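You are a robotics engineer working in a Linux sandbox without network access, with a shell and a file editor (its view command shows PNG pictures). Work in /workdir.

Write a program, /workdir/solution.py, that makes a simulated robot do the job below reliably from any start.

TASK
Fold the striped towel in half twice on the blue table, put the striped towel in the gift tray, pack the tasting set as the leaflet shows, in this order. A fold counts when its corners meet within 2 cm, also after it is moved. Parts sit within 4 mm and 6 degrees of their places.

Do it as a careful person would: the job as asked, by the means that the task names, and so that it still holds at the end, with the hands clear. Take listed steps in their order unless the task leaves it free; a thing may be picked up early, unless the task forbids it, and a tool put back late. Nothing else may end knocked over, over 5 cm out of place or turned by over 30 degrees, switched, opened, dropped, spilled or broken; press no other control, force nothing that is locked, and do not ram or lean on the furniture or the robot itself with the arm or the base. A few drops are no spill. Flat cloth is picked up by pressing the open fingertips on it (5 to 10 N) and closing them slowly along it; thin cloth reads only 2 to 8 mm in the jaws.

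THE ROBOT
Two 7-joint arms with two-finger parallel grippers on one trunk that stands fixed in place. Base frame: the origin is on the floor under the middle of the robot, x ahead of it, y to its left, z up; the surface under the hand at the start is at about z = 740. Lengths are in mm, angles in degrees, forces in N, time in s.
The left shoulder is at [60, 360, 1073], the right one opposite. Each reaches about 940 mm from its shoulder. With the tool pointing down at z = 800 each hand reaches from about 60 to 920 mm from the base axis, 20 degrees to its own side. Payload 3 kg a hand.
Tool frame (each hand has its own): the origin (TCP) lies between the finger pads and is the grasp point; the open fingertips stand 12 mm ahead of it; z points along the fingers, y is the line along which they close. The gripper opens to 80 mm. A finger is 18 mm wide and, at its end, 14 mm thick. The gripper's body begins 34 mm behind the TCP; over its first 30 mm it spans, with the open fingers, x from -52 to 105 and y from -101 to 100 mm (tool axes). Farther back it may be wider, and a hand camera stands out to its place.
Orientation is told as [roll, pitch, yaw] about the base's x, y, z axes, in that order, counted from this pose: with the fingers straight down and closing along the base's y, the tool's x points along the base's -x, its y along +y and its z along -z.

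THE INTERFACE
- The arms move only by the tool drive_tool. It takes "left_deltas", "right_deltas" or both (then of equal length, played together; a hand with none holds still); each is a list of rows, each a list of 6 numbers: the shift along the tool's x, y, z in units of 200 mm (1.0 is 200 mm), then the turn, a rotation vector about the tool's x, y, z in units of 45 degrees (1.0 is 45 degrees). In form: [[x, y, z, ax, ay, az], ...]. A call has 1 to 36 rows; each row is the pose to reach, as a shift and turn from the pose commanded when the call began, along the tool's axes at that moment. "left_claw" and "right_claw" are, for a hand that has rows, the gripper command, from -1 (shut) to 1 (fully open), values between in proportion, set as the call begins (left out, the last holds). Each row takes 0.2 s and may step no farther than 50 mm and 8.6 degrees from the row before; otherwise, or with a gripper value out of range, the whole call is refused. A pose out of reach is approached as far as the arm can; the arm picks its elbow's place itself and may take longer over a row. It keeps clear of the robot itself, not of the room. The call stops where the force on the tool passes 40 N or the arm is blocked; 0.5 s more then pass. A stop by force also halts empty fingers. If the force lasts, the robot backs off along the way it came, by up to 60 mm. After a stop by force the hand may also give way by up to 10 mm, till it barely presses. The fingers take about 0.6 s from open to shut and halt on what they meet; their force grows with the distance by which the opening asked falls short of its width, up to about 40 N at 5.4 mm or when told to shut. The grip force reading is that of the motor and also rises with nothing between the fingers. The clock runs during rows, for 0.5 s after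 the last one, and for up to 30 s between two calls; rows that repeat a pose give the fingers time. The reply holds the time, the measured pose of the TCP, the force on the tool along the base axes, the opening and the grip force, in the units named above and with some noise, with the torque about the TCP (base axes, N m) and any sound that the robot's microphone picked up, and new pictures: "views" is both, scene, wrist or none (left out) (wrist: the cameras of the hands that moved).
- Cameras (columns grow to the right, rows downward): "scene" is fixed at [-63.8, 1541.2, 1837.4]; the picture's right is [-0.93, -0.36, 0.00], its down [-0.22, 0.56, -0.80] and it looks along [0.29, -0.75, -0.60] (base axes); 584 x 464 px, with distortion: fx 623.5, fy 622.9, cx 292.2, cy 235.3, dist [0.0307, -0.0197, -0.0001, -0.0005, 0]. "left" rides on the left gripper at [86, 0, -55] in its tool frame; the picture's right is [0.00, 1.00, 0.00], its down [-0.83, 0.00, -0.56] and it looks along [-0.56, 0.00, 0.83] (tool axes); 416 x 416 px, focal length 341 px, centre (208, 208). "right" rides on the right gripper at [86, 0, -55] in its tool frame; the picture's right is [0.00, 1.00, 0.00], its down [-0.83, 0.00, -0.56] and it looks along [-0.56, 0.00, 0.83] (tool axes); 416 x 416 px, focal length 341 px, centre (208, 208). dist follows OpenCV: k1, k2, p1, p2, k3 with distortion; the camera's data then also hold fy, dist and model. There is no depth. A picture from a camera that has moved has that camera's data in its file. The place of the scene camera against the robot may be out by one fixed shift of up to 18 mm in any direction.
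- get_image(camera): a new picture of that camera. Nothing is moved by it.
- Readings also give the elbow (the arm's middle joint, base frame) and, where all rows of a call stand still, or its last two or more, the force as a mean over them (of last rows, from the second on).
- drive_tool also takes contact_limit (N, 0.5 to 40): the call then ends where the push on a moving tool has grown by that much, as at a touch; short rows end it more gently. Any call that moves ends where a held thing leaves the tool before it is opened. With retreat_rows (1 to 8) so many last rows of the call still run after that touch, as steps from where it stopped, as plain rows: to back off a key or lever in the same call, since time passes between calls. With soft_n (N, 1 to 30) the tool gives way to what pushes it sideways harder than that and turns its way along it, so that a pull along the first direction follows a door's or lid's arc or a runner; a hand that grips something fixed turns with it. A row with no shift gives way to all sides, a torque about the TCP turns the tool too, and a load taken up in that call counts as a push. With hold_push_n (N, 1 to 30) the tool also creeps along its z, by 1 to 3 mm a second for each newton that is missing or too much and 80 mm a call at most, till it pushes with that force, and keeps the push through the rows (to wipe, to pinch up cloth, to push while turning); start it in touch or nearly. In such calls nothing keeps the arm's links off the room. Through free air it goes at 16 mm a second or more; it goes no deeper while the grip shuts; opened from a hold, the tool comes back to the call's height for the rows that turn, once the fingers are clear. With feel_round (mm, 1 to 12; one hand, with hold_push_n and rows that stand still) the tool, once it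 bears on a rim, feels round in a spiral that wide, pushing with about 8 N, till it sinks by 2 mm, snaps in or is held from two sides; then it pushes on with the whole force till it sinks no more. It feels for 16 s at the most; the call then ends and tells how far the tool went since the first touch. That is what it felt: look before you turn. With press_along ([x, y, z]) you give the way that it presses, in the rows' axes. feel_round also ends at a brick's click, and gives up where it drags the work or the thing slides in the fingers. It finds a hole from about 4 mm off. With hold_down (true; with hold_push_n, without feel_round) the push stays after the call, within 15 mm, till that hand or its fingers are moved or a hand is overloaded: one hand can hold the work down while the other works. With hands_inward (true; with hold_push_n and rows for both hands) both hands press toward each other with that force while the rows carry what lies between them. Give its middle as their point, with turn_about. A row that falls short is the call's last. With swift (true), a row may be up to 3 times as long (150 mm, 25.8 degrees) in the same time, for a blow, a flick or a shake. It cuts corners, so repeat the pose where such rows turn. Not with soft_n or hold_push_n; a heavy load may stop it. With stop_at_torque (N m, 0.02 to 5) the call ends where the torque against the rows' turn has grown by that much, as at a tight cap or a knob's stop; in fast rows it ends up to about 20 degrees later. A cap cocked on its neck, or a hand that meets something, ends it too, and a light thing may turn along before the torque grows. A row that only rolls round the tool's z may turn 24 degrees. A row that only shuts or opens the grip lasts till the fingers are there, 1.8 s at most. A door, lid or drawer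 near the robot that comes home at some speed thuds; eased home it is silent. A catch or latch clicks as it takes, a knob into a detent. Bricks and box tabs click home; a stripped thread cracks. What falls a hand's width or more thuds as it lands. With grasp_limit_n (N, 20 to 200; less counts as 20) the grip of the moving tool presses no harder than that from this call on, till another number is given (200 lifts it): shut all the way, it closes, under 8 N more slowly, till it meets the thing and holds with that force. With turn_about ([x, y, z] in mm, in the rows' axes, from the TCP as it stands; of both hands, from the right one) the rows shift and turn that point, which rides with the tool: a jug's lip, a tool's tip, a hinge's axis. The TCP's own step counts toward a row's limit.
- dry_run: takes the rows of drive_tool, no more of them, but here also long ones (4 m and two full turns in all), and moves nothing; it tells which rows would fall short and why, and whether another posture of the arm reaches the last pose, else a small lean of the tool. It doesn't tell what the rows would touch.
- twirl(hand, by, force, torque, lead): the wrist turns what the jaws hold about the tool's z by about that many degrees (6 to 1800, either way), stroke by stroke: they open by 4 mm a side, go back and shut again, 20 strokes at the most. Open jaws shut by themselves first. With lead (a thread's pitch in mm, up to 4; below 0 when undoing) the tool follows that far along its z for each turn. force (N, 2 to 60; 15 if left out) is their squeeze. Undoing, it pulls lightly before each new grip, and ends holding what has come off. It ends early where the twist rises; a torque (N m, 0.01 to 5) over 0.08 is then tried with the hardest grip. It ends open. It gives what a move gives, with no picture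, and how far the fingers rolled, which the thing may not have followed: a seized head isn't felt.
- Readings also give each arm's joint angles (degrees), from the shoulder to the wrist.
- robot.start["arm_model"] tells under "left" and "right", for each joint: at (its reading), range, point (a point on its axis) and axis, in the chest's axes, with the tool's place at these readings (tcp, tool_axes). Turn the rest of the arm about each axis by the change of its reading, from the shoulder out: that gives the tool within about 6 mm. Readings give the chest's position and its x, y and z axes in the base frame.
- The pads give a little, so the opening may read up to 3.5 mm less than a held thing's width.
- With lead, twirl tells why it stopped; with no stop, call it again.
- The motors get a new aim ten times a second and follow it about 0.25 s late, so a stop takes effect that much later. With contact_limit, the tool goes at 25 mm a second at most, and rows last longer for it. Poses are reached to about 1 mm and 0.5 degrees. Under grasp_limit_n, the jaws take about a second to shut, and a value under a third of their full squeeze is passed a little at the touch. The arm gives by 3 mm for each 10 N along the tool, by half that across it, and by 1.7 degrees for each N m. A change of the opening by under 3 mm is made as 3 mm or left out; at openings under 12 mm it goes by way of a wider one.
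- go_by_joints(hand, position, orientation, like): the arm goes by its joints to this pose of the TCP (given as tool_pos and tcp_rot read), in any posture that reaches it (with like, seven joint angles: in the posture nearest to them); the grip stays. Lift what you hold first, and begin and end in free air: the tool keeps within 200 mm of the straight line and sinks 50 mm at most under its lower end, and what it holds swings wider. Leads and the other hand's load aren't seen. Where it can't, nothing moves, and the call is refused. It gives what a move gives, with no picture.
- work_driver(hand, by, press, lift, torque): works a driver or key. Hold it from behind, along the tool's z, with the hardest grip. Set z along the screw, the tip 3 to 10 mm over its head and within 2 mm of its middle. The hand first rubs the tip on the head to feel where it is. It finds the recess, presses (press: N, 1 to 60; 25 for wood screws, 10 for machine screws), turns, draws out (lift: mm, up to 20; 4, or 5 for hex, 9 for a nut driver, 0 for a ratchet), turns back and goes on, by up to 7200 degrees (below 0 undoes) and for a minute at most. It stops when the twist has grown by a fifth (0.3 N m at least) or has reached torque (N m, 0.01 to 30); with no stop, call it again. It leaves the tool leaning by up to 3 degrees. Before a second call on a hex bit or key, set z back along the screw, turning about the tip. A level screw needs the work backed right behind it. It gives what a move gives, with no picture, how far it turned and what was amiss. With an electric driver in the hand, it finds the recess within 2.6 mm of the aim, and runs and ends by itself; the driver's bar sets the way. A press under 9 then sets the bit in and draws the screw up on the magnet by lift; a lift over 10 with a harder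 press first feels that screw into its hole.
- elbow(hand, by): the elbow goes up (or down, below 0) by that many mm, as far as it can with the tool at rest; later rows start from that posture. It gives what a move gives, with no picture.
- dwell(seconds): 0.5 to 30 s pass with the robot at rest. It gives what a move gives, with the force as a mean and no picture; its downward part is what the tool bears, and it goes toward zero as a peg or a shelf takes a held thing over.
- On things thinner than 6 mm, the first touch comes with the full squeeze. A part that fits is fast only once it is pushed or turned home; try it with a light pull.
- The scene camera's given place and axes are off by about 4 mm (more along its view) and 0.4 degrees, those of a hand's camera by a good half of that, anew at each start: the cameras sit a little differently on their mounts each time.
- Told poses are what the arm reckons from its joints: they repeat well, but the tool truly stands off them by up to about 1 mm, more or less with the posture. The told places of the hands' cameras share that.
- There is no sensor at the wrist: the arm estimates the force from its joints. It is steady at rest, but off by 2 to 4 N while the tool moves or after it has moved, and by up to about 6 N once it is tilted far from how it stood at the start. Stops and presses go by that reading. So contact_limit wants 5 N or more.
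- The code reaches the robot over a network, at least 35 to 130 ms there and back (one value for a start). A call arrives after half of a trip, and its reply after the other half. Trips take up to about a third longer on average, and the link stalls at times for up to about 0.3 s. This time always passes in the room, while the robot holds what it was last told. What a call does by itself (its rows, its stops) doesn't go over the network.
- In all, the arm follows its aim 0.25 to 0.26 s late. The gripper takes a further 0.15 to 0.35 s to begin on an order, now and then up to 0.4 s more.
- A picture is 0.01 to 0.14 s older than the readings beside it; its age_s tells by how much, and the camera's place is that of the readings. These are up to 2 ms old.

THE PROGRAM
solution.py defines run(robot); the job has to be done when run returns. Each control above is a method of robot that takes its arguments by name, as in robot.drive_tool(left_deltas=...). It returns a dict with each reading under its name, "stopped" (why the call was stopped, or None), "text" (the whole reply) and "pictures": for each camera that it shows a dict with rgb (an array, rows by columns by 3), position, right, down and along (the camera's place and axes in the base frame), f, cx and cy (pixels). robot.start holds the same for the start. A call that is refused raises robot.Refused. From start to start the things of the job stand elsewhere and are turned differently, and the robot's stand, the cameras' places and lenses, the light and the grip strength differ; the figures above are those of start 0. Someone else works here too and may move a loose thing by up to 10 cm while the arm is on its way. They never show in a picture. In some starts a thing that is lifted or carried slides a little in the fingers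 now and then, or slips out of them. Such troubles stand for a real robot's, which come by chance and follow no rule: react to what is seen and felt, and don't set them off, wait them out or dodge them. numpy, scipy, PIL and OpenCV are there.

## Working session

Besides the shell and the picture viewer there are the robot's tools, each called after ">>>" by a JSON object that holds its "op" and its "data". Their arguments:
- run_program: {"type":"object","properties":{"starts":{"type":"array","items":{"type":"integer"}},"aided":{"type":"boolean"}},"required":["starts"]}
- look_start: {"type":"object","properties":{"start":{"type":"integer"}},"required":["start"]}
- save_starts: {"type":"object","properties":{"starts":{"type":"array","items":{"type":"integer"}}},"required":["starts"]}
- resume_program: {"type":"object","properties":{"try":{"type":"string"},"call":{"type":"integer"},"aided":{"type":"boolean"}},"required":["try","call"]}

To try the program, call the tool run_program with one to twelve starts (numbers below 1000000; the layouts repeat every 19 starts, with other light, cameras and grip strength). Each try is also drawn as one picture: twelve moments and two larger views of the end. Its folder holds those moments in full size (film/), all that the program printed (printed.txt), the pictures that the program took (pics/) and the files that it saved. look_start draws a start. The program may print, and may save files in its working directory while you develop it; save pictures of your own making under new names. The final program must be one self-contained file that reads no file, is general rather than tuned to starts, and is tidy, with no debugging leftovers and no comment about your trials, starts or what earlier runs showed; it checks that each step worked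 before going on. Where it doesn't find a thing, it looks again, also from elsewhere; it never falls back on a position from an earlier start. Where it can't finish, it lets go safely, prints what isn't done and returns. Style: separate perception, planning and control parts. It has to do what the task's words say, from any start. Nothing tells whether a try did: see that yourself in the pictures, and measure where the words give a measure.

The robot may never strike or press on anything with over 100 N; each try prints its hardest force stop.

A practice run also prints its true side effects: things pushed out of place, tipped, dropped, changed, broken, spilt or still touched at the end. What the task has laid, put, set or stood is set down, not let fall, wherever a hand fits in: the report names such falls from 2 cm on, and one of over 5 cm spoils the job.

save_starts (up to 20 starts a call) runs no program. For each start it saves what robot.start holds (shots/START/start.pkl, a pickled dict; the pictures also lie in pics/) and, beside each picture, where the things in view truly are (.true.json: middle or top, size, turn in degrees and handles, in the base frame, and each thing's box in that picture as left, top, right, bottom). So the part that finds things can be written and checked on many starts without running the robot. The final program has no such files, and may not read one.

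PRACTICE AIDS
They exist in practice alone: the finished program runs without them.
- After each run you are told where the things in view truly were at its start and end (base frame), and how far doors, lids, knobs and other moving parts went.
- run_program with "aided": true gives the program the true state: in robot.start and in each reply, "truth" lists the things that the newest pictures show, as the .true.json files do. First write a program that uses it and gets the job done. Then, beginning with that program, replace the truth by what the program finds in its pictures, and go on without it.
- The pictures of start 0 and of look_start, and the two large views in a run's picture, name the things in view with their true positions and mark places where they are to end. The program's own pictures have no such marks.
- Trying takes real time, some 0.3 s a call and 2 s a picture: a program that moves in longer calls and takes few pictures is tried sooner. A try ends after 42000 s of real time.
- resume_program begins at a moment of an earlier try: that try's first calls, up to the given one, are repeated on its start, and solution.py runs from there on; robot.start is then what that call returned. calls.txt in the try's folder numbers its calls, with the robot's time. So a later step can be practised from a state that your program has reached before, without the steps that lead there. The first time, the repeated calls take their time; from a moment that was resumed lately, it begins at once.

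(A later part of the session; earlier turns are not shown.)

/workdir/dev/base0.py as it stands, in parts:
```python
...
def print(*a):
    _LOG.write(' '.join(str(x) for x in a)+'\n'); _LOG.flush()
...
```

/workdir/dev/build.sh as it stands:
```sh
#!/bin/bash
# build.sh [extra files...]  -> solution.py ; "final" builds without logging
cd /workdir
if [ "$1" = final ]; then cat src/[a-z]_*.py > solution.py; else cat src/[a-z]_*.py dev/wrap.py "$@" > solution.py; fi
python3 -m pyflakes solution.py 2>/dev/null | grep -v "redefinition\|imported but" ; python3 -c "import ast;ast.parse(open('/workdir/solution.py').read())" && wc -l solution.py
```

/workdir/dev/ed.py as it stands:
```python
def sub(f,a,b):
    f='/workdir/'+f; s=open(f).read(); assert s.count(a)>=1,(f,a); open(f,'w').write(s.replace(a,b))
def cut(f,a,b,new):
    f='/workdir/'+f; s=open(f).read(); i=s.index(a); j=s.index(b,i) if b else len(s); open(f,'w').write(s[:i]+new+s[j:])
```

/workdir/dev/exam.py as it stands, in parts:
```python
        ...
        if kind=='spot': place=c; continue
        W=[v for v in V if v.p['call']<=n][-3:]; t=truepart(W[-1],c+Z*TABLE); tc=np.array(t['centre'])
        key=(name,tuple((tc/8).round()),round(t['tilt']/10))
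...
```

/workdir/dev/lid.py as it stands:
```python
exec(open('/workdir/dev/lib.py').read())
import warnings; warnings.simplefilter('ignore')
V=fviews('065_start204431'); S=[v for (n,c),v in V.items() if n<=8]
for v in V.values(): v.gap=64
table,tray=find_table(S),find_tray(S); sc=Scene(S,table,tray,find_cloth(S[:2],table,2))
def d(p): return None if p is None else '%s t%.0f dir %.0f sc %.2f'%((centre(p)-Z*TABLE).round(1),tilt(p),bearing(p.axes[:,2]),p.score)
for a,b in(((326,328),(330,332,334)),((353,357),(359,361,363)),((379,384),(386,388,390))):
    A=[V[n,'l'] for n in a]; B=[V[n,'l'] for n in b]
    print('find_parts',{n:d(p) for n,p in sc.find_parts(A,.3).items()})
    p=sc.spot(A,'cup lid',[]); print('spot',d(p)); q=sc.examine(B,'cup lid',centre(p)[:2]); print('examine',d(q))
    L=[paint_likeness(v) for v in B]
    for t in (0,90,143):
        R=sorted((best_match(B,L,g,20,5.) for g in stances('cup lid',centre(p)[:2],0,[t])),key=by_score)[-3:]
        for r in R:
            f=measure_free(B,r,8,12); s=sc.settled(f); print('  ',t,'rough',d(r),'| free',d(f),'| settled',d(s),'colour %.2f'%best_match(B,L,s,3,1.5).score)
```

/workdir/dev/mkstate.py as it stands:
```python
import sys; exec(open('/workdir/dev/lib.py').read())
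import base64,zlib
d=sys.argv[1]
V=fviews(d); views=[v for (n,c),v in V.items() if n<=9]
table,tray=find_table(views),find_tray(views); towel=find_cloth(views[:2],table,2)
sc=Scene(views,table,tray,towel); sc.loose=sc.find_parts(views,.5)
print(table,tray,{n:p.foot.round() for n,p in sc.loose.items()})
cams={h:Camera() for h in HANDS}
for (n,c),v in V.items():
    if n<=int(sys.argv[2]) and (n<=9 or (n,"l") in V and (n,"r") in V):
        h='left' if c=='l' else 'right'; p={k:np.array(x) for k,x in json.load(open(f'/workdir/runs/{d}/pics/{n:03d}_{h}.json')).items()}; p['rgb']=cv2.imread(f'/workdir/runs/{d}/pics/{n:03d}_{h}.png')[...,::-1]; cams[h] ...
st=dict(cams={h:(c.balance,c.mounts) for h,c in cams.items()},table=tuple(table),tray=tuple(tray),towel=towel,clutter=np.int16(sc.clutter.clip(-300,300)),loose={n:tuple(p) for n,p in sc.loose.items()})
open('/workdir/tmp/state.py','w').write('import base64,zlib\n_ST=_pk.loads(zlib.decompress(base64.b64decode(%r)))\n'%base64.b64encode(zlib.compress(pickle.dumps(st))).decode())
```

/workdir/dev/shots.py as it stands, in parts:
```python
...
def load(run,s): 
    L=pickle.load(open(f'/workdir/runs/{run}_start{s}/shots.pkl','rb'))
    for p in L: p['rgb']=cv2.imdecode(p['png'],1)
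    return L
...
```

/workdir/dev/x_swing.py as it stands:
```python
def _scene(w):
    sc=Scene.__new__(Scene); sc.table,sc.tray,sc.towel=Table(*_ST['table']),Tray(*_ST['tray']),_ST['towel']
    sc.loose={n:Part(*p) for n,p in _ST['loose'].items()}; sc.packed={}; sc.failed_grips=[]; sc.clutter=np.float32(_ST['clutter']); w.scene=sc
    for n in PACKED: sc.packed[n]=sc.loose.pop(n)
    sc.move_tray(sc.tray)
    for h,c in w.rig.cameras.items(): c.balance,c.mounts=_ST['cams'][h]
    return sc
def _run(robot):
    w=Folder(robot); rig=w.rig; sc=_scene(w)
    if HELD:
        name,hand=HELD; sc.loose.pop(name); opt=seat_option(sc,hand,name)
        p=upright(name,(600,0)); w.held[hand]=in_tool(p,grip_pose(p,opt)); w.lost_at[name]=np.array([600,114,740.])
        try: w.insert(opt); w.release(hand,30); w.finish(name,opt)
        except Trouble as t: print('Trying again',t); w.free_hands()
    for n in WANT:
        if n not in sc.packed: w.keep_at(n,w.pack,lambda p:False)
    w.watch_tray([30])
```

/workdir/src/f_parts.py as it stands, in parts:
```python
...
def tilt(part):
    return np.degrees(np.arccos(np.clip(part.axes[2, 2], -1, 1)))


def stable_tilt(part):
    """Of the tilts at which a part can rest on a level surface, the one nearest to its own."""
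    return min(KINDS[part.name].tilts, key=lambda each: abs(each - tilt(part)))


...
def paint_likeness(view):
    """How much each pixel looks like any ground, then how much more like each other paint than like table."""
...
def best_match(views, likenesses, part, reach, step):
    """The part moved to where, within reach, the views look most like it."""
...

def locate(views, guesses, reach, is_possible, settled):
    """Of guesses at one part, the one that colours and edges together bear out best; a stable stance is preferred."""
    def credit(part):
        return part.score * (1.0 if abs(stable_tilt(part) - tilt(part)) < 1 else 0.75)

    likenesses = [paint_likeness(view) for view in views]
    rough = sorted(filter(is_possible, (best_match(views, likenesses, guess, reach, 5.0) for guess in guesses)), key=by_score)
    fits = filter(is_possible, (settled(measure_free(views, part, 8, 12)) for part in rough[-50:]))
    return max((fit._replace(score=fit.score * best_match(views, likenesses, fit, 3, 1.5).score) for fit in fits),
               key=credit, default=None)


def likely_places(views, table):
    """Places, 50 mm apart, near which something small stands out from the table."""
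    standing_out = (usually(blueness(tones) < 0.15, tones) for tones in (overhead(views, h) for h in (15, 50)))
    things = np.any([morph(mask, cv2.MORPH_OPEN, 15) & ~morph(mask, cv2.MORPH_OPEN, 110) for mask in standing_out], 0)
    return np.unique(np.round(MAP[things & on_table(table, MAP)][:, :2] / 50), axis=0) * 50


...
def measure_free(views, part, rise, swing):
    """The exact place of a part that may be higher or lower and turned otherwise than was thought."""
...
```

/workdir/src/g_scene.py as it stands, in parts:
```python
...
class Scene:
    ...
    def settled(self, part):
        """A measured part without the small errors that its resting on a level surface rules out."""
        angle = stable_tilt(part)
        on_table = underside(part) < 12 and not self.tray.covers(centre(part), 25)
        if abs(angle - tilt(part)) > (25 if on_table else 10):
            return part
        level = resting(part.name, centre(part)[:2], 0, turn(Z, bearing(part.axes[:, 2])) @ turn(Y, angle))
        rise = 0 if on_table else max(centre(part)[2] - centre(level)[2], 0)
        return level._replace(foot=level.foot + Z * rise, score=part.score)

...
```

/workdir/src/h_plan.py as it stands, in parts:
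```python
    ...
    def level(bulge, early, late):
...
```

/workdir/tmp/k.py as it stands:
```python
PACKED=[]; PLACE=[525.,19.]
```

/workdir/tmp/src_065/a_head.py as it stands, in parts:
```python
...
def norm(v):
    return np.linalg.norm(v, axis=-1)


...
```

```bash
cd /workdir; sed -i "s/W=\[v for v in V if v.p\['call'\]<=n\]\[-3:\]; t=/W=[v for v in V if v.p['call']<=n][-3:]\n        if W[-1].truth is None: continue\n        t=/" dev/exam.py; time python3 dev/exam.py tmp/ex1.pkl runs/040*/log.txt runs/041*/log.txt
cat > dev/exam2.py <<'EOF'
import pickle,numpy as np
R=pickle.load(open('/workdir/tmp/ex1.pkl','rb'))+pickle.load(open('/workdir/tmp/ex2.pkl','rb'))
K={'old':lambda c:c['edge']*c['col'],'pref':lambda c:c['edge']*c['col']*(1 if c['stable'] else .75),'re':lambda c:c['re']*c['col'],'re+pref':lambda c:c['re']*c['col']*(1 if c['stable'] else .75),'mean+pref':lambda c:(c['re']+c['edge'])/2*c['col']*(1 if c['stable'] else .8)}
tot={k:0 for k in K}
for r in R:
    if not r['cands']: continue
    row=[];oks=[]
    for k,f in K.items():
        c=max(r['cands'],key=f); ok=abs(c['t']-r['true'][2])<15 and np.linalg.norm(c['c']-r['true'][1])<8; tot[k]+=ok; oks.append(ok)
        wrong=[f(x) for x in r['cands'] if abs(x['t']-c['t'])>25]
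        row.append('%s t%3.0f %.2f/%.2f'%('ok' if ok else '--',c['t'],f(c),max(wrong,default=0)))
    if any(oks): print('%-12s %-11s t%3d |'%(r['run'],r['name'],r['true'][2]),' | '.join(row))
print(len(R),tot)
EOF
python3 dev/exam2.py
```

```text
041_147#47   green caddy t 90 | ok t 90 0.40/0.14 | ok t 90 0.40/0.14 | ok t 90 0.39/0.13 | ok t 90 0.39/0.13 | ok t 90 0.39/0.14
041_147#162  cup         t 89 | ok t 90 0.46/0.21 | ok t 90 0.46/0.21 | ok t 90 0.41/0.22 | ok t 90 0.41/0.22 | ok t 90 0.42/0.22
041_147#259  green lid   t180 | ok t180 0.44/0.20 | ok t180 0.44/0.20 | ok t180 0.34/0.21 | ok t180 0.34/0.21 | ok t180 0.39/0.21
041_147#287  green lid   t 90 | ok t 90 0.45/0.13 | ok t 90 0.45/0.13 | ok t 90 0.41/0.11 | ok t 90 0.41/0.11 | ok t 90 0.43/0.12
041_147#316  green lid   t  0 | ok t  0 0.56/0.27 | ok t  0 0.56/0.20 | ok t  0 0.56/0.27 | ok t  0 0.56/0.20 | ok t  0 0.56/0.21
041_147#410  infuser     t 78 | ok t 79 0.58/0.18 | ok t 79 0.58/0.18 | ok t 79 0.58/0.18 | ok t 79 0.58/0.18 | ok t 79 0.58/0.18
042_152#108  green caddy t  0 | ok t  0 0.46/0.24 | ok t  0 0.46/0.24 | ok t  0 0.45/0.24 | ok t  0 0.45/0.24 | ok t  0 0.45/0.24
042_152#239  red lid     t 90 | ok t 90 0.26/0.22 | ok t 90 0.26/0.17 | ok t 90 0.26/0.22 | ok t 90 0.26/0.17 | ok t 90 0.26/0.18
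042_152#264  red lid     t 90 | ok t 90 0.52/0.12 | ok t 90 0.52/0.12 | ok t 90 0.52/0.14 | ok t 90 0.52/0.14 | ok t 90 0.52/0.13
042_153#230  cup         t 89 | ok t 90 0.41/0.25 | ok t 90 0.41/0.25 | ok t 90 0.41/0.16 | ok t 90 0.41/0.16 | ok t 90 0.41/0.20
042_153#302  green lid   t  1 | ok t  0 0.46/0.33 | ok t  0 0.46/0.25 | ok t  0 0.46/0.33 | ok t  0 0.46/0.25 | ok t  0 0.46/0.26
042_153#360  red lid     t 90 | ok t 90 0.50/0.25 | ok t 90 0.50/0.19 | ok t 90 0.51/0.25 | ok t 90 0.51/0.19 | ok t 90 0.51/0.20
042_153#386  red lid     t  0 | ok t  0 0.68/0.35 | ok t  0 0.68/0.26 | ok t  0 0.69/0.35 | ok t  0 0.69/0.26 | ok t  0 0.69/0.28
042_154#122  red caddy   t 32 | ok t 32 0.42/0.26 | ok t 32 0.31/0.19 | ok t 32 0.42/0.26 | ok t 32 0.31/0.19 | ok t 32 0.33/0.21
042_154#243  red lid     t  0 | ok t  0 0.55/0.36 | ok t  0 0.55/0.28 | ok t  0 0.55/0.36 | ok t  0 0.55/0.28 | ok t  0 0.55/0.28
042_155#124  green caddy t 90 | ok t 90 0.40/0.21 | ok t 90 0.40/0.21 | ok t 90 0.41/0.17 | ok t 90 0.41/0.17 | ok t 90 0.40/0.19
042_155#190  green caddy t 90 | ok t 90 0.34/0.16 | ok t 90 0.34/0.16 | ok t 90 0.34/0.15 | ok t 90 0.34/0.15 | ok t 90 0.34/0.15
042_155#388  infuser     t 78 | ok t 79 0.36/0.23 | ok t 79 0.36/0.22 | ok t 79 0.36/0.23 | ok t 79 0.36/0.20 | ok t 79 0.36/0.21
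042_155#411  infuser     t 78 | ok t 79 0.42/0.20 | ok t 79 0.42/0.20 | ok t 79 0.41/0.18 | ok t 79 0.41/0.18 | ok t 79 0.42/0.19
042_155#483  cup lid     t143 | ok t143 0.38/0.20 | ok t143 0.38/0.20 | ok t143 0.39/0.19 | ok t143 0.39/0.19 | ok t143 0.38/0.20
042_155#504  cup lid     t143 | ok t143 0.49/0.24 | ok t143 0.49/0.24 | ok t143 0.49/0.22 | ok t143 0.49/0.22 | ok t143 0.49/0.22
042_156#374  cup lid     t  0 | ok t  0 0.76/0.73 | ok t  0 0.76/0.54 | ok t  0 0.77/0.73 | ok t  0 0.77/0.54 | ok t  0 0.77/0.58
042_158#147  red caddy   t  0 | ok t  0 0.23/0.15 | ok t  0 0.23/0.11 | ok t  0 0.23/0.15 | ok t  0 0.23/0.11 | ok t  0 0.23/0.12
042_159#96   green caddy t  9 | ok t 11 0.34/0.09 | ok t  0 0.34/0.10 | ok t 11 0.34/0.09 | ok t  0 0.34/0.10 | ok t  0 0.33/0.11
042_159#161  red caddy   t 90 | ok t 90 0.57/0.13 | ok t 90 0.57/0.13 | ok t 90 0.59/0.12 | ok t 90 0.59/0.12 | ok t 90 0.58/0.12
042_159#281  red lid     t  0 | ok t  0 0.49/0.33 | ok t  0 0.49/0.25 | ok t  0 0.50/0.33 | ok t  0 0.50/0.25 | ok t  0 0.50/0.26
042_160#171  red caddy   t 90 | ok t 90 0.47/0.21 | ok t 90 0.47/0.21 | ok t 90 0.46/0.19 | ok t 90 0.46/0.19 | ok t 90 0.47/0.20
042_161#259  cup         t171 | ok t180 0.39/0.21 | ok t180 0.39/0.16 | ok t180 0.32/0.21 | ok t180 0.32/0.17 | ok t180 0.36/0.17
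042_161#283  cup         t180 | ok t180 0.57/0.23 | ok t180 0.57/0.23 | ok t180 0.57/0.21 | ok t180 0.57/0.21 | ok t180 0.57/0.22
042_161#297  cup         t180 | ok t180 0.49/0.23 | ok t180 0.49/0.23 | ok t180 0.51/0.19 | ok t180 0.51/0.19 | ok t180 0.50/0.21
042_161#322  cup         t 89 | ok t 90 0.45/0.24 | ok t 90 0.45/0.24 | ok t 90 0.44/0.21 | ok t 90 0.44/0.21 | ok t 90 0.44/0.22
042_161#393  green lid   t  0 | ok t  0 0.64/0.32 | ok t  0 0.64/0.32 | ok t  0 0.65/0.32 | ok t  0 0.65/0.32 | ok t  0 0.64/0.32
042_162#141  red caddy   t 71 | ok t 71 0.32/0.20 | ok t 71 0.24/0.15 | ok t 71 0.32/0.20 | ok t 71 0.24/0.15 | ok t 71 0.26/0.16
042_163#124  green caddy t  0 | ok t  0 0.25/0.11 | ok t  0 0.25/0.08 | ok t  0 0.26/0.11 | ok t  0 0.26/0.08 | ok t  0 0.26/0.09
044_175#273  red lid     t  0 | ok t  0 0.46/0.34 | ok t  0 0.46/0.25 | ok t  0 0.46/0.34 | ok t  0 0.46/0.25 | ok t  0 0.46/0.27
044_175#291  red lid     t  0 | ok t  0 0.47/0.33 | ok t  0 0.47/0.25 | ok t  0 0.47/0.33 | ok t  0 0.47/0.25 | ok t  0 0.47/0.27
42 {'old': np.int64(36), 'pref': np.int64(36), 're': np.int64(36), 're+pref': np.int64(36), 'mean+pref': np.int64(36)}
real	0m17.412s
user	0m17.050s
sys	0m1.019s
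```

```bash
cd /workdir; cat > /tmp/e.py <<'EOF'
exec(open('/workdir/dev/ed.py').read())
cut('src/f_parts.py','def locate(','def likely_places','''def locate(views, guesses, reach, is_possible, settled):
    """Of guesses at one part, the one that colours and edges together bear out best; a stable stance is preferred."""
    def scored(part):
        return part._replace(score=measure_free(views, part, 1, 2).score * best_match(views, likenesses, part, 3, 1.5).score)

    def credit(part):
        return part.score * (1.0 if abs(stable_tilt(part) - tilt(part)) < 1 else 0.75)

    likenesses = [paint_likeness(view) for view in views]
    rough = sorted(filter(is_possible, (best_match(views, likenesses, guess, reach, 5.0) for guess in guesses)), key=by_score)
    fits = filter(is_possible, (settled(measure_free(views, part, 8, 12)) for part in rough[-50:]))
    return max(map(scored, fits), key=credit, default=None)


''')
sub('src/g_scene.py','return level._replace(foot=level.foot + Z * rise, score=part.score)','return level._replace(foot=level.foot + Z * rise)')
EOF
python3 /tmp/e.py; python3 dev/lid.py | grep "^spot\|^examine"; cat src/i_rig.py; sed -n 285,330p runs/065_start204431/calls.txt | tr '\n' ';'
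```

```text
spot [407.3 318.   12.5] t0 dir 0 sc 0.86
examine [406.6 317.3  12.5] t0 dir 0 sc 0.80
spot [458.8 273.9  12.5] t0 dir 0 sc 0.81
examine [458.5 272.2  12.5] t0 dir 0 sc 0.76
spot [471.3 286.8  27. ] t90 dir 54 sc 0.48
examine [470.4 285.3  27. ] t90 dir 59 sc 0.52


# ======================================================================================
# Control
# ======================================================================================

def rotation_vector(start, end):
    return Rotation.from_matrix(start.T @ end).as_rotvec()


def rows_along(paths, step, spin):
    """Poses that lead the hands through their paths together, at most a step and a spin apart."""
    count = max(map(len, paths.values()))
    paths = {hand: path + path[-1:] * (count - len(path)) for hand, path in paths.items()}
    rows = {hand: [] for hand in paths}
    for k in range(count - 1):
        legs = {hand: (path[k + 1][0] - path[k][0], rotation_vector(path[k][1], path[k + 1][1])) for hand, path in paths.items()}
        pieces = int(np.ceil(max(max(norm(shift) / step, np.degrees(norm(swing)) / spin, 1) for shift, swing in legs.values())))
        for hand, (shift, swing) in legs.items():
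            position, rotation = paths[hand][k]
            rows[hand] += [(position + t * shift, rotation @ Rotation.from_rotvec(t * swing).as_matrix())
                           for t in np.arange(1, pieces + 1) / pieces]
    return rows


class Rig:
    """The two hands and their cameras."""

    def __init__(self, robot):
        self.robot, self.readings = robot, robot.start
        self.cameras = {hand: Camera() for hand in HANDS}
        self.heard_snap = False

    def pose(self, hand):
        roll, pitch, yaw = self.readings[hand + "_tcp_rot"]
        return np.array(self.readings[hand + "_tool_pos"], float), attitude(yaw, pitch, roll)

    def gap(self, hand):
        return self.readings[hand + "_finger_gap"]

    def play(self, rows, jaws=None, **options):
        """One call of the robot, with the jaws' opening in mm; tells why it was stopped, if it was."""
        for hand, poses in rows.items():
            position, rotation = self.pose(hand)
            options[hand + "_deltas"] = [np.r_[(p - position) @ rotation / 200, rotation_vector(rotation, r) * 4 / np.pi].tolist()
                                         for p, r in poses]
            if jaws is not None:
                options[hand + "_claw"] = float(jaws / 40 - 1)
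        self.readings = self.robot.drive_tool(**options)
        self.heard_snap |= "snap" in self.readings["text"]
        return self.readings["stopped"]

    def stay(self, hands, rows=1, **options):
        return self.play({hand: [self.pose(hand)] * rows for hand in hands}, **options)

    def set_jaws(self, hands, opening, **options):
        """Opens or shuts the jaws; as a stop by force halts them, they are then told again."""
        if self.stay(hands, jaws=opening, **options):
            self.stay(hands, 2, jaws=opening)

    def move(self, paths, step=45.0, spin=7.5, **options):
        """Moves hands along paths; tells whether the touch that was felt for came."""
        rows = rows_along({hand: [self.pose(hand), *path] for hand, path in paths.items()}, step, spin)
        for first in range(0, max(map(len, rows.values())), 36):
            batch = {hand: poses[first:first + 36] for hand, poses in rows.items()}
            stopped = self.play(batch, **options)
            if stopped and "as much as was asked" in stopped:
                return True
            if stopped:
                raise Trouble(stopped.split(";")[0])
            if "short by" in self.readings["text"] and any(norm(self.pose(hand)[0] - batch[hand][-1][0]) > 8 for hand in batch):
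                raise OutOfReach("a pose is out of reach")
        return False

    def shift(self, hands, *shifts, **options):
        """Moves hands through places given from where they are."""
        return self.move({hand: [shifted(self.pose(hand), shift) for shift in shifts] for hand in hands}, **options)

    def feel(self, hand, pose, step=2.5):
        """Goes slowly toward a pose; tells whether something was met."""
        return self.move({hand: [pose]}, step, contact_limit=6)

    def look(self, *hands):
        self.stay(hands, views="wrist")
        return [self.cameras[hand].view(self.readings["pictures"][hand], self.pose(hand), self.gap(hand)) for hand in hands]

    def press_on_cloth(self, hand, pose, opening, push, **options):
        """Sets the open fingertips on the cloth that lies at a pose."""
        self.move({hand: [shifted(pose, Z * 17)]}, 12, jaws=opening)
        self.stay([hand], 5, hold_push_n=push, **options)

    def pinch(self, hand, pose, opening, push):
        """Gathers the cloth that lies at a pose, a little below the hand, between the fingertips."""
        for more in (0, 2, 4):
            self.press_on_cloth(hand, pose, opening, push + more)
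            self.set_jaws([hand], 0, grasp_limit_n=30, hold_push_n=push + more)
            if self.gap(hand) > 1.5:
                return
            self.move({hand: [self.pose(hand)] * 3 + [shifted(pose, Z * 45)]}, jaws=opening)
        raise Trouble("the towel could not be pinched")

    def is_contorted(self, hand):
        """Whether the elbow has drifted far from the upright plane of the arm."""
        return np.abs(self.readings[hand + "_joint angles"][2:5:2]).max() > 25

    def straighten(self, hand, place):
        """Brings the arm to its plain posture, with the fingers straight down at a place, if it can."""
        _, shoulder, _, elbow, _, wrist, _ = self.readings[hand + "_joint angles"]
        yaw = twisted(hand, place, 0)
        like = [-SIDE[hand] * yaw, -abs(shoulder), 0, elbow, 0, wrist, 0]
        with suppress(self.robot.Refused):
            self.readings = self.robot.go_by_joints(hand=hand, position=place.tolist(), orientation=[0, 0, yaw], like=like)
285 571.5 s drive_tool;286 575.7 s drive_tool;287 576.5 s drive_tool;288 580.3 s drive_tool;289 581.1 s drive_tool;290 588.5 s drive_tool;291 589.3 s go_by_joints;292 593.9 s drive_tool;293 594.7 s drive_tool;294 595.7 s drive_tool;295 596.5 s drive_tool;296 597.3 s drive_tool;297 598.5 s drive_tool;298 601.1 s drive_tool;299 607.8 s drive_tool;300 610.7 s drive_tool;301 612.2 s drive_tool;302 613.4 s drive_tool;303 618.3 s drive_tool;304 620.2 s go_by_joints;305 622.6 s drive_tool;306 623.3 s drive_tool;307 625.4 s drive_tool;308 626.7 s go_by_joints;309 629.5 s drive_tool;310 630.2 s drive_tool;311 638.7 s drive_tool;312 639.5 s drive_tool;313 643.6 s drive_tool;314 644.4 s drive_tool;315 648.2 s drive_tool;316 649.0 s drive_tool;317 655.9 s drive_tool;318 656.7 s drive_tool;319 657.7 s drive_tool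;320 658.5 s drive_tool;321 659.4 s drive_tool;322 660.5 s drive_tool;323 663.1 s drive_tool;324 670.3 s drive_tool;325 673.1 s drive_tool;326 674.7 s drive_tool;327 675.9 s drive_tool;328 681.3 s drive_tool;329 683.2 s go_by_joints;330 685.8 s drive_tool;
```

```bash
cd /workdir; python3 dev/mkstate.py 065_start204431 60 && echo "PACKED=['green caddy','red caddy','cup','green lid','red lid','infuser']; HELD=None; WANT=['cup lid']" > tmp/k.py && dev/build.sh tmp/state.py dev/x_swing.py tmp/k.py
```

```text
Table(edge=np.float64(342.3176426005114), right=np.float64(-588.0), left=np.float64(618.0)) Tray(middle=array([ 719.43, -310.36]), row=np.float64(297.4010229827663)) {'cup lid': array([418., 464., 740.]), 'infuser': array([405., 292., 740.]), 'red caddy': array([646., 500., 740.]), 'green caddy': array([885., 364., 740.]), 'cup': array([772., 438., 740.]), 'green lid': array([622., 378., 740.]), 'red lid': array([525., 285., 740.])}
2045 solution.py
```

>>> {"op": "resume_program", "data": {"try": "065_start204431", "call": 365, "aided": true}}

```text
start 204431: the program ran to its end; ended at 921 s after 62 calls; force stops 0; side effects: none; picture: runs/066_start204431/film.png
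truly, at the start (base frame, mm): striped towel middle [593.0, 26.0, 741.0], its own corners [[461.0, 234.0, 741.0], [430.0, -159.0, 742.0], [726.0, -183.0, 741.0], [757.0, 211.0, 741.0]], 100% lying open; blue table top [690.0, 10.0, 740.0], turned -90.0 degrees; gift tray top [576.0, -384.0, 745.0], turned -63.0 degrees; gift tray middle [607.0, -369.0, 752.0], turned -63.0 degrees; tea caddy middle [883.0, 359.0, 772.0], turned 12.0 degrees; tea caddy middle [644.0, 496.0, 772.0], turned 168.0 degrees; tasting cup middle [769.0, 434.0, 765.0], turned 79.0 degrees; cup infuser middle [404.0, 291.0, 760.0], turned 53.0 degrees; cup lid middle [418.0, 462.0, 752.0], turned -25.0 degrees; caddy lid middle [620.0, 375.0, 749.0], turned -79.0 degrees; caddy lid middle [523.0, 284.0, 749.0], turned -108.0 degrees
truly, at the end (base frame, mm): striped towel middle [577.0, -390.0, 749.0], its own corners [[458.0, -369.0, 749.0], [462.0, -375.0, 753.0], [459.0, -370.0, 746.0], [458.0, -370.0, 748.0]], 26% lying open; gift tray top [578.0, -383.0, 745.0], turned -63.0 degrees; gift tray middle [608.0, -367.0, 752.0], turned -63.0 degrees; tea caddy middle [689.0, -253.0, 777.0], turned -136.0 degrees; tea caddy middle [750.0, -369.0, 777.0], turned 49.0 degrees; tasting cup middle [719.0, -309.0, 770.0], turned -72.0 degrees; cup infuser middle [720.0, -309.0, 781.0], turned -98.0 degrees; cup lid middle [720.0, -310.0, 807.0], turned 152.0 degrees; caddy lid middle [689.0, -253.0, 803.0], turned -48.0 degrees; caddy lid middle [750.0, -369.0, 803.0], turned 146.0 degrees
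truly, parts that move: gummed tape dispenser power switch turns from 0 (shut) to 70 (open) degrees: 70 at the start, 70 to 70 on the way, 70 at the end
t774 Trying again: the cup lid is not where it should be.
```

```bash
cd /workdir; cut -c1-200 runs/066_start204431/log.txt
```

```text
768.0 #0 > pick cup lid (left yaw -4 pitch 0 cost 0)
773.8 #2 PRINT Trying again: the cup lid is not where it should be.
773.8 #2 > free_hands
785.7 #8   spot cup lid c[472 288  27] t90 dir 59 sc 0.46 TRUE cup lid d[-2.4, -4.0, 0.0] tilt 91 (5.4s)
807.1 #14   examine cup lid c[471 286  27] t90 dir 59 sc 0.51 TRUE cup lid d[-0.7, -1.5, 0.0] tilt 91 (2.6s)
807.1 #14 > stand_up cup lid
807.1 #14 > pick cup lid (left yaw 59 pitch 49 cost 21)
818.0 #16   confirm cup lid [464.3 275.2  27.1] tilt 90.0 sc 0.51 moved 0.3 TRUE cup lid d[-0.7, -1.8, -0.1] tilt 91 
819.8 #18   confirm cup lid [464.2 274.7  27.3] tilt 90.0 sc 0.51 moved 0.5 TRUE cup lid d[-0.6, -1.4, -0.3] tilt 91 
822.8 #20   feel False z 34.6 off [0.7, -0.6, 0.5] j [-3, 127, 44, 64, 18] 
825.4 #21   landing [477.9, 280.4, 771.6] [120.7 -37.    0. ] tilt 4 dir -136 
835.4 #23   feel True z 30.0 off [0.4, 0.6, 10.4] j [39, 133, 5, 44, -138] 
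845.0 #26   straighten left [-19, -38, 11, 152, 8, 65, -7]
852.8 #31   find_parts cup lid [475 276] 0.85 
852.8 #31   spot cup lid c[473 277  12] t0 dir 0 sc 0.83 TRUE cup lid d[-0.5, -1.9, -0.5] tilt 0 (6.5s)
852.8 #31 > pick cup lid (left yaw -31 pitch 0 cost 0)
865.5 #33   confirm cup lid [473.1 275.5   0. ] tilt 0.0 sc 0.87 moved 1.5 TRUE cup lid d[-0.1, -0.5, -0.5] tilt 0 
867.5 #35   confirm cup lid [473.2 274.6   0. ] tilt 0.0 sc 0.65 moved 0.9 TRUE cup lid d[-0.2, 0.4, -0.5] tilt 0 
870.3 #37   feel True z 24.2 off [-1.0, 0.5, 0.2] j [9, 149, -20, 9, -4] 
871.9 #38 > set_down left [474.0, 114.0, 740.0]
874.9 #40   measure_held cup lid [474.7 114.1  22.1] tilt 0.7 sc 0.72 moved [0.5, -0.1, -0.6] TRUE cup lid d[0.5, -0.2, -0.6] tilt 0 (1.3s)
879.0 #41   feel True z 24.3 off [0.3, -1.2, 5.6] j [16, 137, -25, 18, -1] 
881.1 #43 > pick cup lid (right yaw 69 pitch 0 cost 0)
892.7 #46   confirm cup lid [474.2 114.3   0. ] tilt 0.0 sc 0.94 moved 1.5 TRUE cup lid d[-0.2, -0.3, -0.5] tilt 0 
894.7 #48   confirm cup lid [473.5 114.4   0. ] tilt 0.0 sc 0.75 moved 0.7 TRUE cup lid d[0.5, -0.4, -0.5] tilt 0 
897.1 #50   feel False z 23.6 off [-0.7, -0.1, -0.4] j [16, 106, -20, 33, -6] 
898.7 #51 > insert (right yaw -56 pitch 0 cost 2)
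906.7 #53   measure_held cup lid [ 739.8 -338.7  123.2] tilt 0.3 sc 0.80 moved [1.8, 0.6, 0.2] TRUE cup lid d[0.2, -1.4, 0.3] tilt 0 
906.7 #53   measure_seat [ 719.6 -308.2] sup 0.98 
910.9 #56   feel True z 77.6 off [-0.2, -0.5, 3.8] j [-8, 100, 8, 40, 54] 
915.5 #60   pack cup lid [ 720.2 -309.8   54. ] tilt 0.0 sc 0.84 TRUE cup lid d[-0.2, -0.2, 0.5] tilt 0 (1.8s)
920.9 #62   find_tray None 
920.9 #62 END
```

```bash
cd /workdir; dev/build.sh final; cp solution.py tmp/final_067.py; rm -rf tmp/src_067; cp -r src tmp/src_067; cat src/a_head.py src/b_view.py src/c_fit.py src/d_table.py src/e_tray.py; python3 - <<'EOF'
import random
random.seed(20261229)
out=[]
for L in (1,4,5,6,9,14,15,17,18,10,3,12):
    out.append(19*random.randrange(2000,52000)+L)
print(out,[s%19 for s in out])
EOF
```

```text
1940 solution.py
"""Fold the striped towel twice, lay it in the gift tray and pack the tasting set.

Lengths are in mm and angles in degrees, in the robot's base frame. A pose is a pair
(position, rotation matrix). The file has four parts: perception, planning, control, the job.
"""
from collections import namedtuple
from contextlib import suppress

import cv2
import numpy as np
from scipy.optimize import minimize
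from scipy.spatial.transform import Rotation

X, Y, Z = np.eye(3)
HANDS = ("left", "right")
OTHER, SIDE = {"left": "right", "right": "left"}, {"left": 1, "right": -1}
SHOULDER = {"left": np.array([60.0, 360.0]), "right": np.array([60.0, -360.0])}
TABLE = 740.0
CAMERA_AT, CAMERA_ALONG = np.array([86.0, 0.0, -55.0]), np.array([-0.5615, 0.0, 0.8275])


class Trouble(Exception):
    """A step that could not be done."""


class OutOfReach(Trouble):
    """A pose that the arm could not take."""


def norm(v):
    return np.linalg.norm(v, axis=-1)


def unit(v):
    return v / norm(v)[..., None]


def heading(angle):
    """Level unit vectors at the given angles from the x axis."""
    a = np.radians(angle)
    return np.stack([np.cos(a), np.sin(a), np.zeros_like(a)], -1)


def bearing(v):
    return float(np.degrees(np.arctan2(v[1], v[0])))


def wrap(angle, middle=0.0, period=360.0):
    return (angle - middle + period / 2) % period - period / 2 + middle


def above(point, height):
    """The point at a height over the table."""
    return np.array([point[0], point[1], TABLE + height])


def apart(a, b):
    """Level distance."""
    return norm(np.asarray(a)[..., :2] - np.asarray(b)[..., :2])


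def turn(axis, angle):
    return Rotation.from_rotvec(np.radians(angle) * np.asarray(axis)).as_matrix()


def attitude(yaw, pitch=0.0, roll=0.0):
    return Rotation.from_euler("xyz", [roll, pitch, yaw], degrees=True).as_matrix() @ np.diag([-1.0, 1.0, -1.0])


# ======================================================================================
# Perception
# ======================================================================================

TABLE_COLOUR = np.array([0.20, 0.28, 0.39], np.float32)


class View:
    """A hand camera's picture, colour-balanced, with the camera's corrected place."""

    def __init__(self, picture, tool, gap, mount=np.zeros(3), balance=1.0):
        self.tool, self.gap, self.skips_fingers = tool, gap, True
        self.origin = picture["position"] + tool[1] @ mount
        self.axes = np.column_stack([picture["right"], picture["down"], picture["along"]])
        self.focal, self.centre = picture["f"], np.array([picture["cx"], picture["cy"]]) - 0.5
        self.image = cv2.GaussianBlur(np.float32(picture["rgb"]), (0, 0), 0.8) * np.float32(balance)

    def project(self, points):
        local = (points - self.origin) @ self.axes
        return local[..., :2] / np.maximum(local[..., 2:], 1e-3) * self.focal + self.centre

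    def shows(self, pixels):
        """Whether pixels lie in the picture and off the fingers."""
        u, v = pixels[..., 0], pixels[..., 1]
        rows, columns = self.image.shape[:2]
        fingers = (v > 0.715 * rows) & (np.abs(u - self.centre[0]) > 1.55 * self.gap - 10)
        return (u > 1) & (v > 1) & (u < columns - 2) & (v < rows - 2) & ~(fingers & self.skips_fingers)

    def colour(self, pixels):
        """The colours at pixels; NaN where they are not seen."""
        flat = np.float32(np.clip(pixels, -9, 9999)).reshape(-1, 2)
        grid = np.resize(flat, (len(flat) // 1024 + 1, 1024, 2))
        colours = cv2.remap(self.image, grid, None, cv2.INTER_LINEAR).reshape(-1, 3)[:len(flat)]
        return np.where(self.shows(pixels)[..., None], colours.reshape(*pixels.shape[:-1], 3), np.nan)

    def sample(self, points):
        return self.colour(self.project(points))


def tone(colours):
    """Colours as log brightness, redness and blueness."""
    total = colours.sum(-1) + 0.06
    red, green, blue = np.moveaxis(colours, -1, 0)
    return np.stack([np.log(total / 3), (red - green) / total, (blue - green) / total], -1)


def table_balance(view):
    """The gains that give the table, the commonest bluish colour in the view, its usual colour."""
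    colours = view.sample(plane_grid((350, 900), (-650, 650), 6, 0)).reshape(-1, 3)
    colours = colours[colours.min(-1) > 12]
    logs = np.log(colours)
    tints = logs[:, ::2] - logs[:, 1:2]
    blueness = tints[:, 1] - tints[:, 0]
    chosen = blueness > np.percentile(blueness, 70)
    for _ in range(10):
        chosen = norm(tints - np.median(tints[chosen], 0)) < 0.12
    return TABLE_COLOUR / np.median(colours[chosen], 0)


def plane_grid(xs, ys, step, height):
    x, y = np.meshgrid(np.arange(*xs, step), np.arange(*ys, step), indexing="ij")
    return np.stack([x, y, np.full(x.shape, TABLE + height)], -1)


# ---------------------------------------------------------------- fitting outlines to edges

Fit = namedtuple("Fit", "values support")


def contrast(profiles):
    """Strength of any change of colour along profiles."""
    return norm(np.diff(np.sqrt(profiles), axis=1))


def brightening(profiles):
    return np.diff(np.sqrt(profiles.sum(-1)), axis=1)


def find_edges(view, points, tangents, reach, strength):
    """The strongest edge across an outline near each of its points: pixels, normals, which were found and seen.

    An outline runs anticlockwise as the camera sees it; profiles run from its inside outward.
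    """
    pixels = view.project(points)
    normals = unit(view.project(points + tangents) - pixels)[:, ::-1] * [-1, 1]
    steps = np.arange(-reach - 1, reach + 1.1, 0.5)
    profiles = view.colour(pixels[:, None] + steps[:, None] * normals[:, None])
    seen = ~np.isnan(profiles).any((1, 2))
    middles = steps[:-1] + 0.25
    slopes = cv2.GaussianBlur(np.nan_to_num(strength(profiles)), (5, 1), 1.0)
    peak = np.argmax(slopes * np.exp(-0.5 * (middles / reach) ** 2), 1).clip(1, len(middles) - 2)
    before, at, after = (slopes[np.arange(len(peak)), peak + k] for k in (-1, 0, 1))
    offsets = middles[peak] + (0.25 * (after - before) / np.maximum(2 * at - before - after, 1e-9)).clip(-0.5, 0.5)
    return pixels + offsets[:, None] * normals, normals, seen & (at > 0.007) & (np.abs(offsets) < reach), seen


def fit_outline(views, outline, guess, spread, reaches, strength=contrast):
    """Fits the values that place a thing to the edges in the views, searching ever nearer to its outline.

    outline(values, view) gives its points, their tangents and which of them that view should show.
    """
    values = np.array(guess, float)

    def misses(tried):
        return np.concatenate([((view.project(outline(tried, view)[0][used]) - pixels) * normals).sum(1)
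                               for view, used, pixels, normals in matches])

    for reach in reaches:
        matches, sought = [], 0
        for view in views:
            points, tangents, shown = outline(values, view)
            pixels, normals, found, seen = find_edges(view, points, tangents, reach, strength)
            used = found & shown
            matches.append((view, used, pixels[used], normals[used]))
            sought += (seen & shown).sum()
        errors = misses(values)
        slopes = np.column_stack([misses(values + 0.01 * step) - errors for step in np.diag(spread)]) / 0.01
        change = np.zeros(len(values))
        for soft in np.geomspace(reach, max(reach / 5, 0.7), 6):
            weighted = slopes.T / (1 + ((errors + slopes @ change) / soft) ** 2) ** 2 / 4
            change = -np.linalg.solve(weighted @ slopes + np.eye(len(values)), weighted @ errors + (values - guess) / spread)
        values = values + change * spread
    return Fit(values, (np.abs(misses(values)) < 1.3).sum() / max(sought, 0.3 * shown.sum(), 1))


def ring(radius, height, step=5.0):
    angles = np.arange(0, 360, step)
    return heading(angles) * radius + Z * height, heading(angles + 90)


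def line(start, end, count):
    return np.linspace(start, end, count), np.tile(unit(np.subtract(end, start)), (count, 1))


def joined(curves):
    return tuple(np.concatenate(column) for column in zip(*curves))


# ---------------------------------------------------------------- the camera's place on the hand

PAD_EDGES = np.array([[(8.8, 8.0, 9.7), (8.8, 2.0, 9.7)],
                      [(8.8, 9.3, -5.0), (8.8, 9.3, 8.0)],
                      [(-5.0, 7.9, -5.7), (7.0, 7.9, -5.7)]])


def pad_outline(mount, view):
    """The edges of the two dark finger pads as a camera that is off by the mount would see them."""
    edges = PAD_EDGES + Y * view.gap / 2
    points, tangents = joined(line(*ends, 12) for ends in np.concatenate([edges, edges[:, ::-1] * [1, -1, 1]]))
    position, rotation = view.tool
    return position + (points - mount[..., None, :]) @ rotation.T, tangents @ rotation.T, np.full(len(points), True)


def find_mount(view):
    """How far the camera sits from its told place, along the tool's axes, from where it sees the pads."""
    view.skips_fingers = False
    points, tangents, _ = pad_outline(np.zeros(3), view)
    normals = unit(view.project(points + tangents) - view.project(points))[:, ::-1] * [-1, 1]
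    across, along = np.arange(-7, 7.1, 0.5), np.arange(-11, 11.1, 1.0)
    shifts = np.stack(np.meshgrid(across, across, along), -1).reshape(-1, 3) @ view.axes.T @ view.tool[1]
    pixels = view.project(pad_outline(shifts, view)[0])
    outside, inside = (np.log(view.colour(pixels + side * normals).sum(-1) + 0.05) for side in (2, -2))
    best = shifts[np.argmax(np.nan_to_num(outside - inside).clip(-0.2, 0.5).mean(1))]
    return fit_outline([view], pad_outline, best, [3.0] * 3, (4, 2), brightening)


class Camera:
    """A hand's camera, which learns its colour cast and its place on the mount from its own pictures."""

    def __init__(self):
        self.balance, self.mounts = None, []

    def view(self, picture, tool, gap):
        if self.balance is None:
            self.balance = table_balance(View(picture, tool, gap))
        if 58 < gap < 72 and len(self.mounts) < 9:
            fit = find_mount(View(picture, tool, gap, balance=self.balance))
            self.mounts += [fit.values] * int(fit.support > 0.7)
        return View(picture, tool, gap, np.median(self.mounts or [np.zeros(3)], 0), self.balance)


# ---------------------------------------------------------------- the table and the towel

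Table = namedtuple("Table", "edge right left")
CELL, MAP_CORNER = 3.0, np.array([150.0, -840.0])
MAP = plane_grid((MAP_CORNER[0], 1150), (MAP_CORNER[1], 840), CELL, 0)
TOWEL_DEPTH, TOWEL_WIDTH = 297.0, 395.0
STRIP_WIDTH, PACKAGE_DEPTH = TOWEL_WIDTH / 2, TOWEL_DEPTH / 2


def overhead(views, height=0.0):
    """The tones of a level plane, seen from above, in each view."""
    return np.stack([tone(view.sample(MAP + Z * height)) for view in views])


def blueness(tones):
    return tones[..., 2] - tones[..., 1]


def usually(test, tones):
    """Where a test holds in at least half of the views that see the place."""
    return 2 * test.sum(0) >= np.maximum(np.isfinite(tones[..., 0]).sum(0), 1)


def morph(mask, operation, size):
    width = 2 * int(size / CELL / 2) + 1
    kernel = cv2.getStructuringElement(cv2.MORPH_ELLIPSE, (width, width))
    return cv2.morphologyEx(np.uint8(mask), operation, kernel) > 0


def patches(mask):
    count, labels = cv2.connectedComponents(np.uint8(mask))
    return [labels == label for label in range(1, count)]


def rectangle(mask):
    """The corners of the smallest rectangle round a patch: near left, near right, far right, far left."""
    corners = cv2.boxPoints(cv2.minAreaRect(np.float32(MAP[mask][:, :2]))).astype(float)
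    return np.array(sorted(corners, key=lambda corner: wrap(bearing(corner - corners.mean(0)), 270)))


def sides(corners):
    """Mean depth and width of a quadrangle."""
    lengths = norm(corners - np.roll(corners, -1, 0))
    return lengths[1::2].mean(), lengths[::2].mean()


def onto_table(profiles):
    """Strength of the change to the table's blue along profiles."""
    return np.diff((profiles[..., 2] - profiles[..., 0]).clip(-0.03, 0.25), axis=1)


def bare_table(views):
    """Where some view sees the table's own top."""
    return morph((blueness(overhead(views)) > 0.135).any(0), cv2.MORPH_CLOSE, 15)


def find_table(views):
    top = max(patches(morph(bare_table(views), cv2.MORPH_OPEN, 15)), key=np.sum, default=None)
    if top is None or top.sum() * CELL ** 2 < 1e5:
        return None
    first = np.argmax(top.sum(1) * CELL > 300)
    ys = MAP[0, top[first + 4:first + 200].sum(0) * CELL > 45, 1]
    return measure_edge(views, Table(MAP[first, 0, 0], ys.min(), ys.max()))


def blue_begins(views, x, right, left, height, reaches):
    """The x, near a given one, from which on the table's blue is seen between two values of y."""
    def outline(values, _):
        return *line(above((values[0], right), height), above((values[0], left), height), 120), np.full(120, True)

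    return fit_outline(views, outline, [x], [5.0], reaches, onto_table).values[0]


def measure_edge(views, table):
    """The table with its near edge measured anew."""
    return table._replace(edge=blue_begins(views, *table, 0, (6, 3)))


def on_table(table, points, margin=0.0):
    x, y = points[..., 0], points[..., 1]
    return (x > table.edge + margin) & (y > table.right + margin) & (y < table.left - margin)


def cloth_patch(views, table, height):
    """The striped white patch on the table."""
    tones = overhead(views, height)
    white = usually((tones[..., 0] > -1.15) & (np.abs(blueness(tones) + 0.02) < 0.085), tones) & on_table(table, MAP)
    red = usually((tones[..., 1] > 0.09) & (tones[..., 2] > -0.07), tones) & on_table(table, MAP)
    stripes = red & morph(white, cv2.MORPH_CLOSE, 20)
    sheets = patches(morph(morph(white | stripes, cv2.MORPH_CLOSE, 9), cv2.MORPH_OPEN, 66))
    sheet = max(sheets, key=lambda patch: (patch & stripes).sum(), default=None)
    if sheet is None or (sheet & stripes).sum() * CELL ** 2 < 400:
        return None
    return morph(sheet, cv2.MORPH_DILATE, 15) & (white | red)


def find_cloth(views, table, height):
    """The corners of the towel, open or folded, as far as it lies on the table."""
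    def outline(values, _):
        corners = [above(corner, height) for corner in values.reshape(4, 2)]
        points, tangents = joined(line(0.95 * a + 0.05 * b, 0.05 * a + 0.95 * b, 30)
                                  for a, b in zip(corners, corners[1:] + corners[:1]))
        return points, tangents, np.full(len(points), True)

    patch = cloth_patch(views, table, height)
    if patch is None:
        return None
    return fit_outline(views, outline, rectangle(patch).ravel(), [10.0] * 8, (12, 6, 3), onto_table).values.reshape(4, 2)


def count_folds(corners):
    """How often the towel has been folded, going by its size; None if it is out of shape."""
    sizes = [(TOWEL_DEPTH, TOWEL_WIDTH), (TOWEL_DEPTH - 9, STRIP_WIDTH), (PACKAGE_DEPTH, STRIP_WIDTH)]
    misfits = np.abs(np.subtract(sizes, sides(corners))).max(1)
    return int(np.argmin(misfits)) if misfits.min() < 30 else None


def corners_meet(package):
    """Whether the twice folded towel is as small as it is only when its layers lie flat and match."""
    depth, width = sides(package)
    return depth < PACKAGE_DEPTH + 12 and width < STRIP_WIDTH + 20


# ---------------------------------------------------------------- the tray

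HOLE_RADIUS, HOLE_PITCH = 26.1, 65.6
TRAY_FLOOR, TOWEL_IN_TRAY, INSERT_TOP, TRAY_HEIGHT = 5.0, 10.0, 20.2, 24.0


class Tray(namedtuple("Tray", "middle row")):
    """The gift tray, by its middle hole and the direction of the row of holes.

    Seen from above with the holes at the top, the row runs from left to right.
    """

    def hole(self, index):
        return self.middle + heading(self.row)[:2] * index * HOLE_PITCH

    def compartment(self):
        """The middle of the part that takes the towel."""
        return self.middle + heading(self.row - 90)[:2] * 160

    def beyond(self, points, middle, halves):
        local = (points[..., :2] - middle) @ turn(Z, self.row)[:2, :2]
        return (np.abs(local) - halves).max(-1)

    def outside(self, points):
        """How far points lie outside the tray."""
        return self.beyond(points, self.middle + heading(self.row - 90)[:2] * 126, (104, 165))

    def from_walls(self, points):
        """How far points lie from the walls and the insert."""
        return np.maximum(self.outside(points), -self.beyond(points, self.compartment(), (99, 126)))

    def covers(self, points, margin):
        return self.outside(points) < margin

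    def contains(self, points, margin):
        """Whether points lie in the compartment."""
        return self.beyond(points, self.compartment(), (99, 126)) < margin


def gilding(profiles):
    """Strength of the rise of the insert's gold along profiles."""
    return np.diff(profiles @ np.array([0.6, 0.4, -0.7]), axis=1)


def hole_outline(values, view):
    """The rim of a hole at x and y, but for where a thin strip of its wall blurs it."""
    points, tangents = ring(HOLE_RADIUS, INSERT_TOP)
    points = points + above(values, 0)
    rays = points - view.origin
    wall = (unit(rays) * np.cross(tangents, Z)).sum(1) * (INSERT_TOP - TRAY_FLOOR)
    return points, tangents, (wall < 0.3) | (wall > 0.011 * norm(rays))


def insert_outline(values, view):
    """The three holes, from the middle one's x and y and the direction of their row."""
    return joined(hole_outline(Tray(values[:2], values[2]).hole(index), view) for index in (-1, 0, 1))


def find_tray(views):
    tones = overhead(views, INSERT_TOP)
    gold = usually((tones[..., 2] < -0.09) & (tones[..., 1] < -0.62 * tones[..., 2]), tones)
    found = []
    for patch in patches(morph(gold, cv2.MORPH_CLOSE, 60)):
        corners = rectangle(patch)
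        depth, width = sides(corners)
        if 170 < max(depth, width) < 230 and 50 < min(depth, width) < 100:
            row = bearing(corners[0] - corners[1 if width > depth else 3])
            found.append(fit_outline(views, insert_outline, [*corners.mean(0), row], [10, 10, 5], (8, 4, 2), gilding))
    best = max(found, key=lambda fit: fit.support, default=None)
    if best is None or best.support < 0.5:
        return None
    trays = [Tray(best.values[:2], best.values[2] + about) for about in (0, 180)]
    return min(trays, key=lambda tray: np.nanmean(blueness(tones)[:, tray.covers(MAP, -20)] > 0.135))
[885249, 862357, 318958, 484677, 270550, 860847, 627490, 274016, 885285, 829721, 741250, 189879] [1, 4, 5, 6, 9, 14, 15, 17, 18, 10, 3, 12]
```

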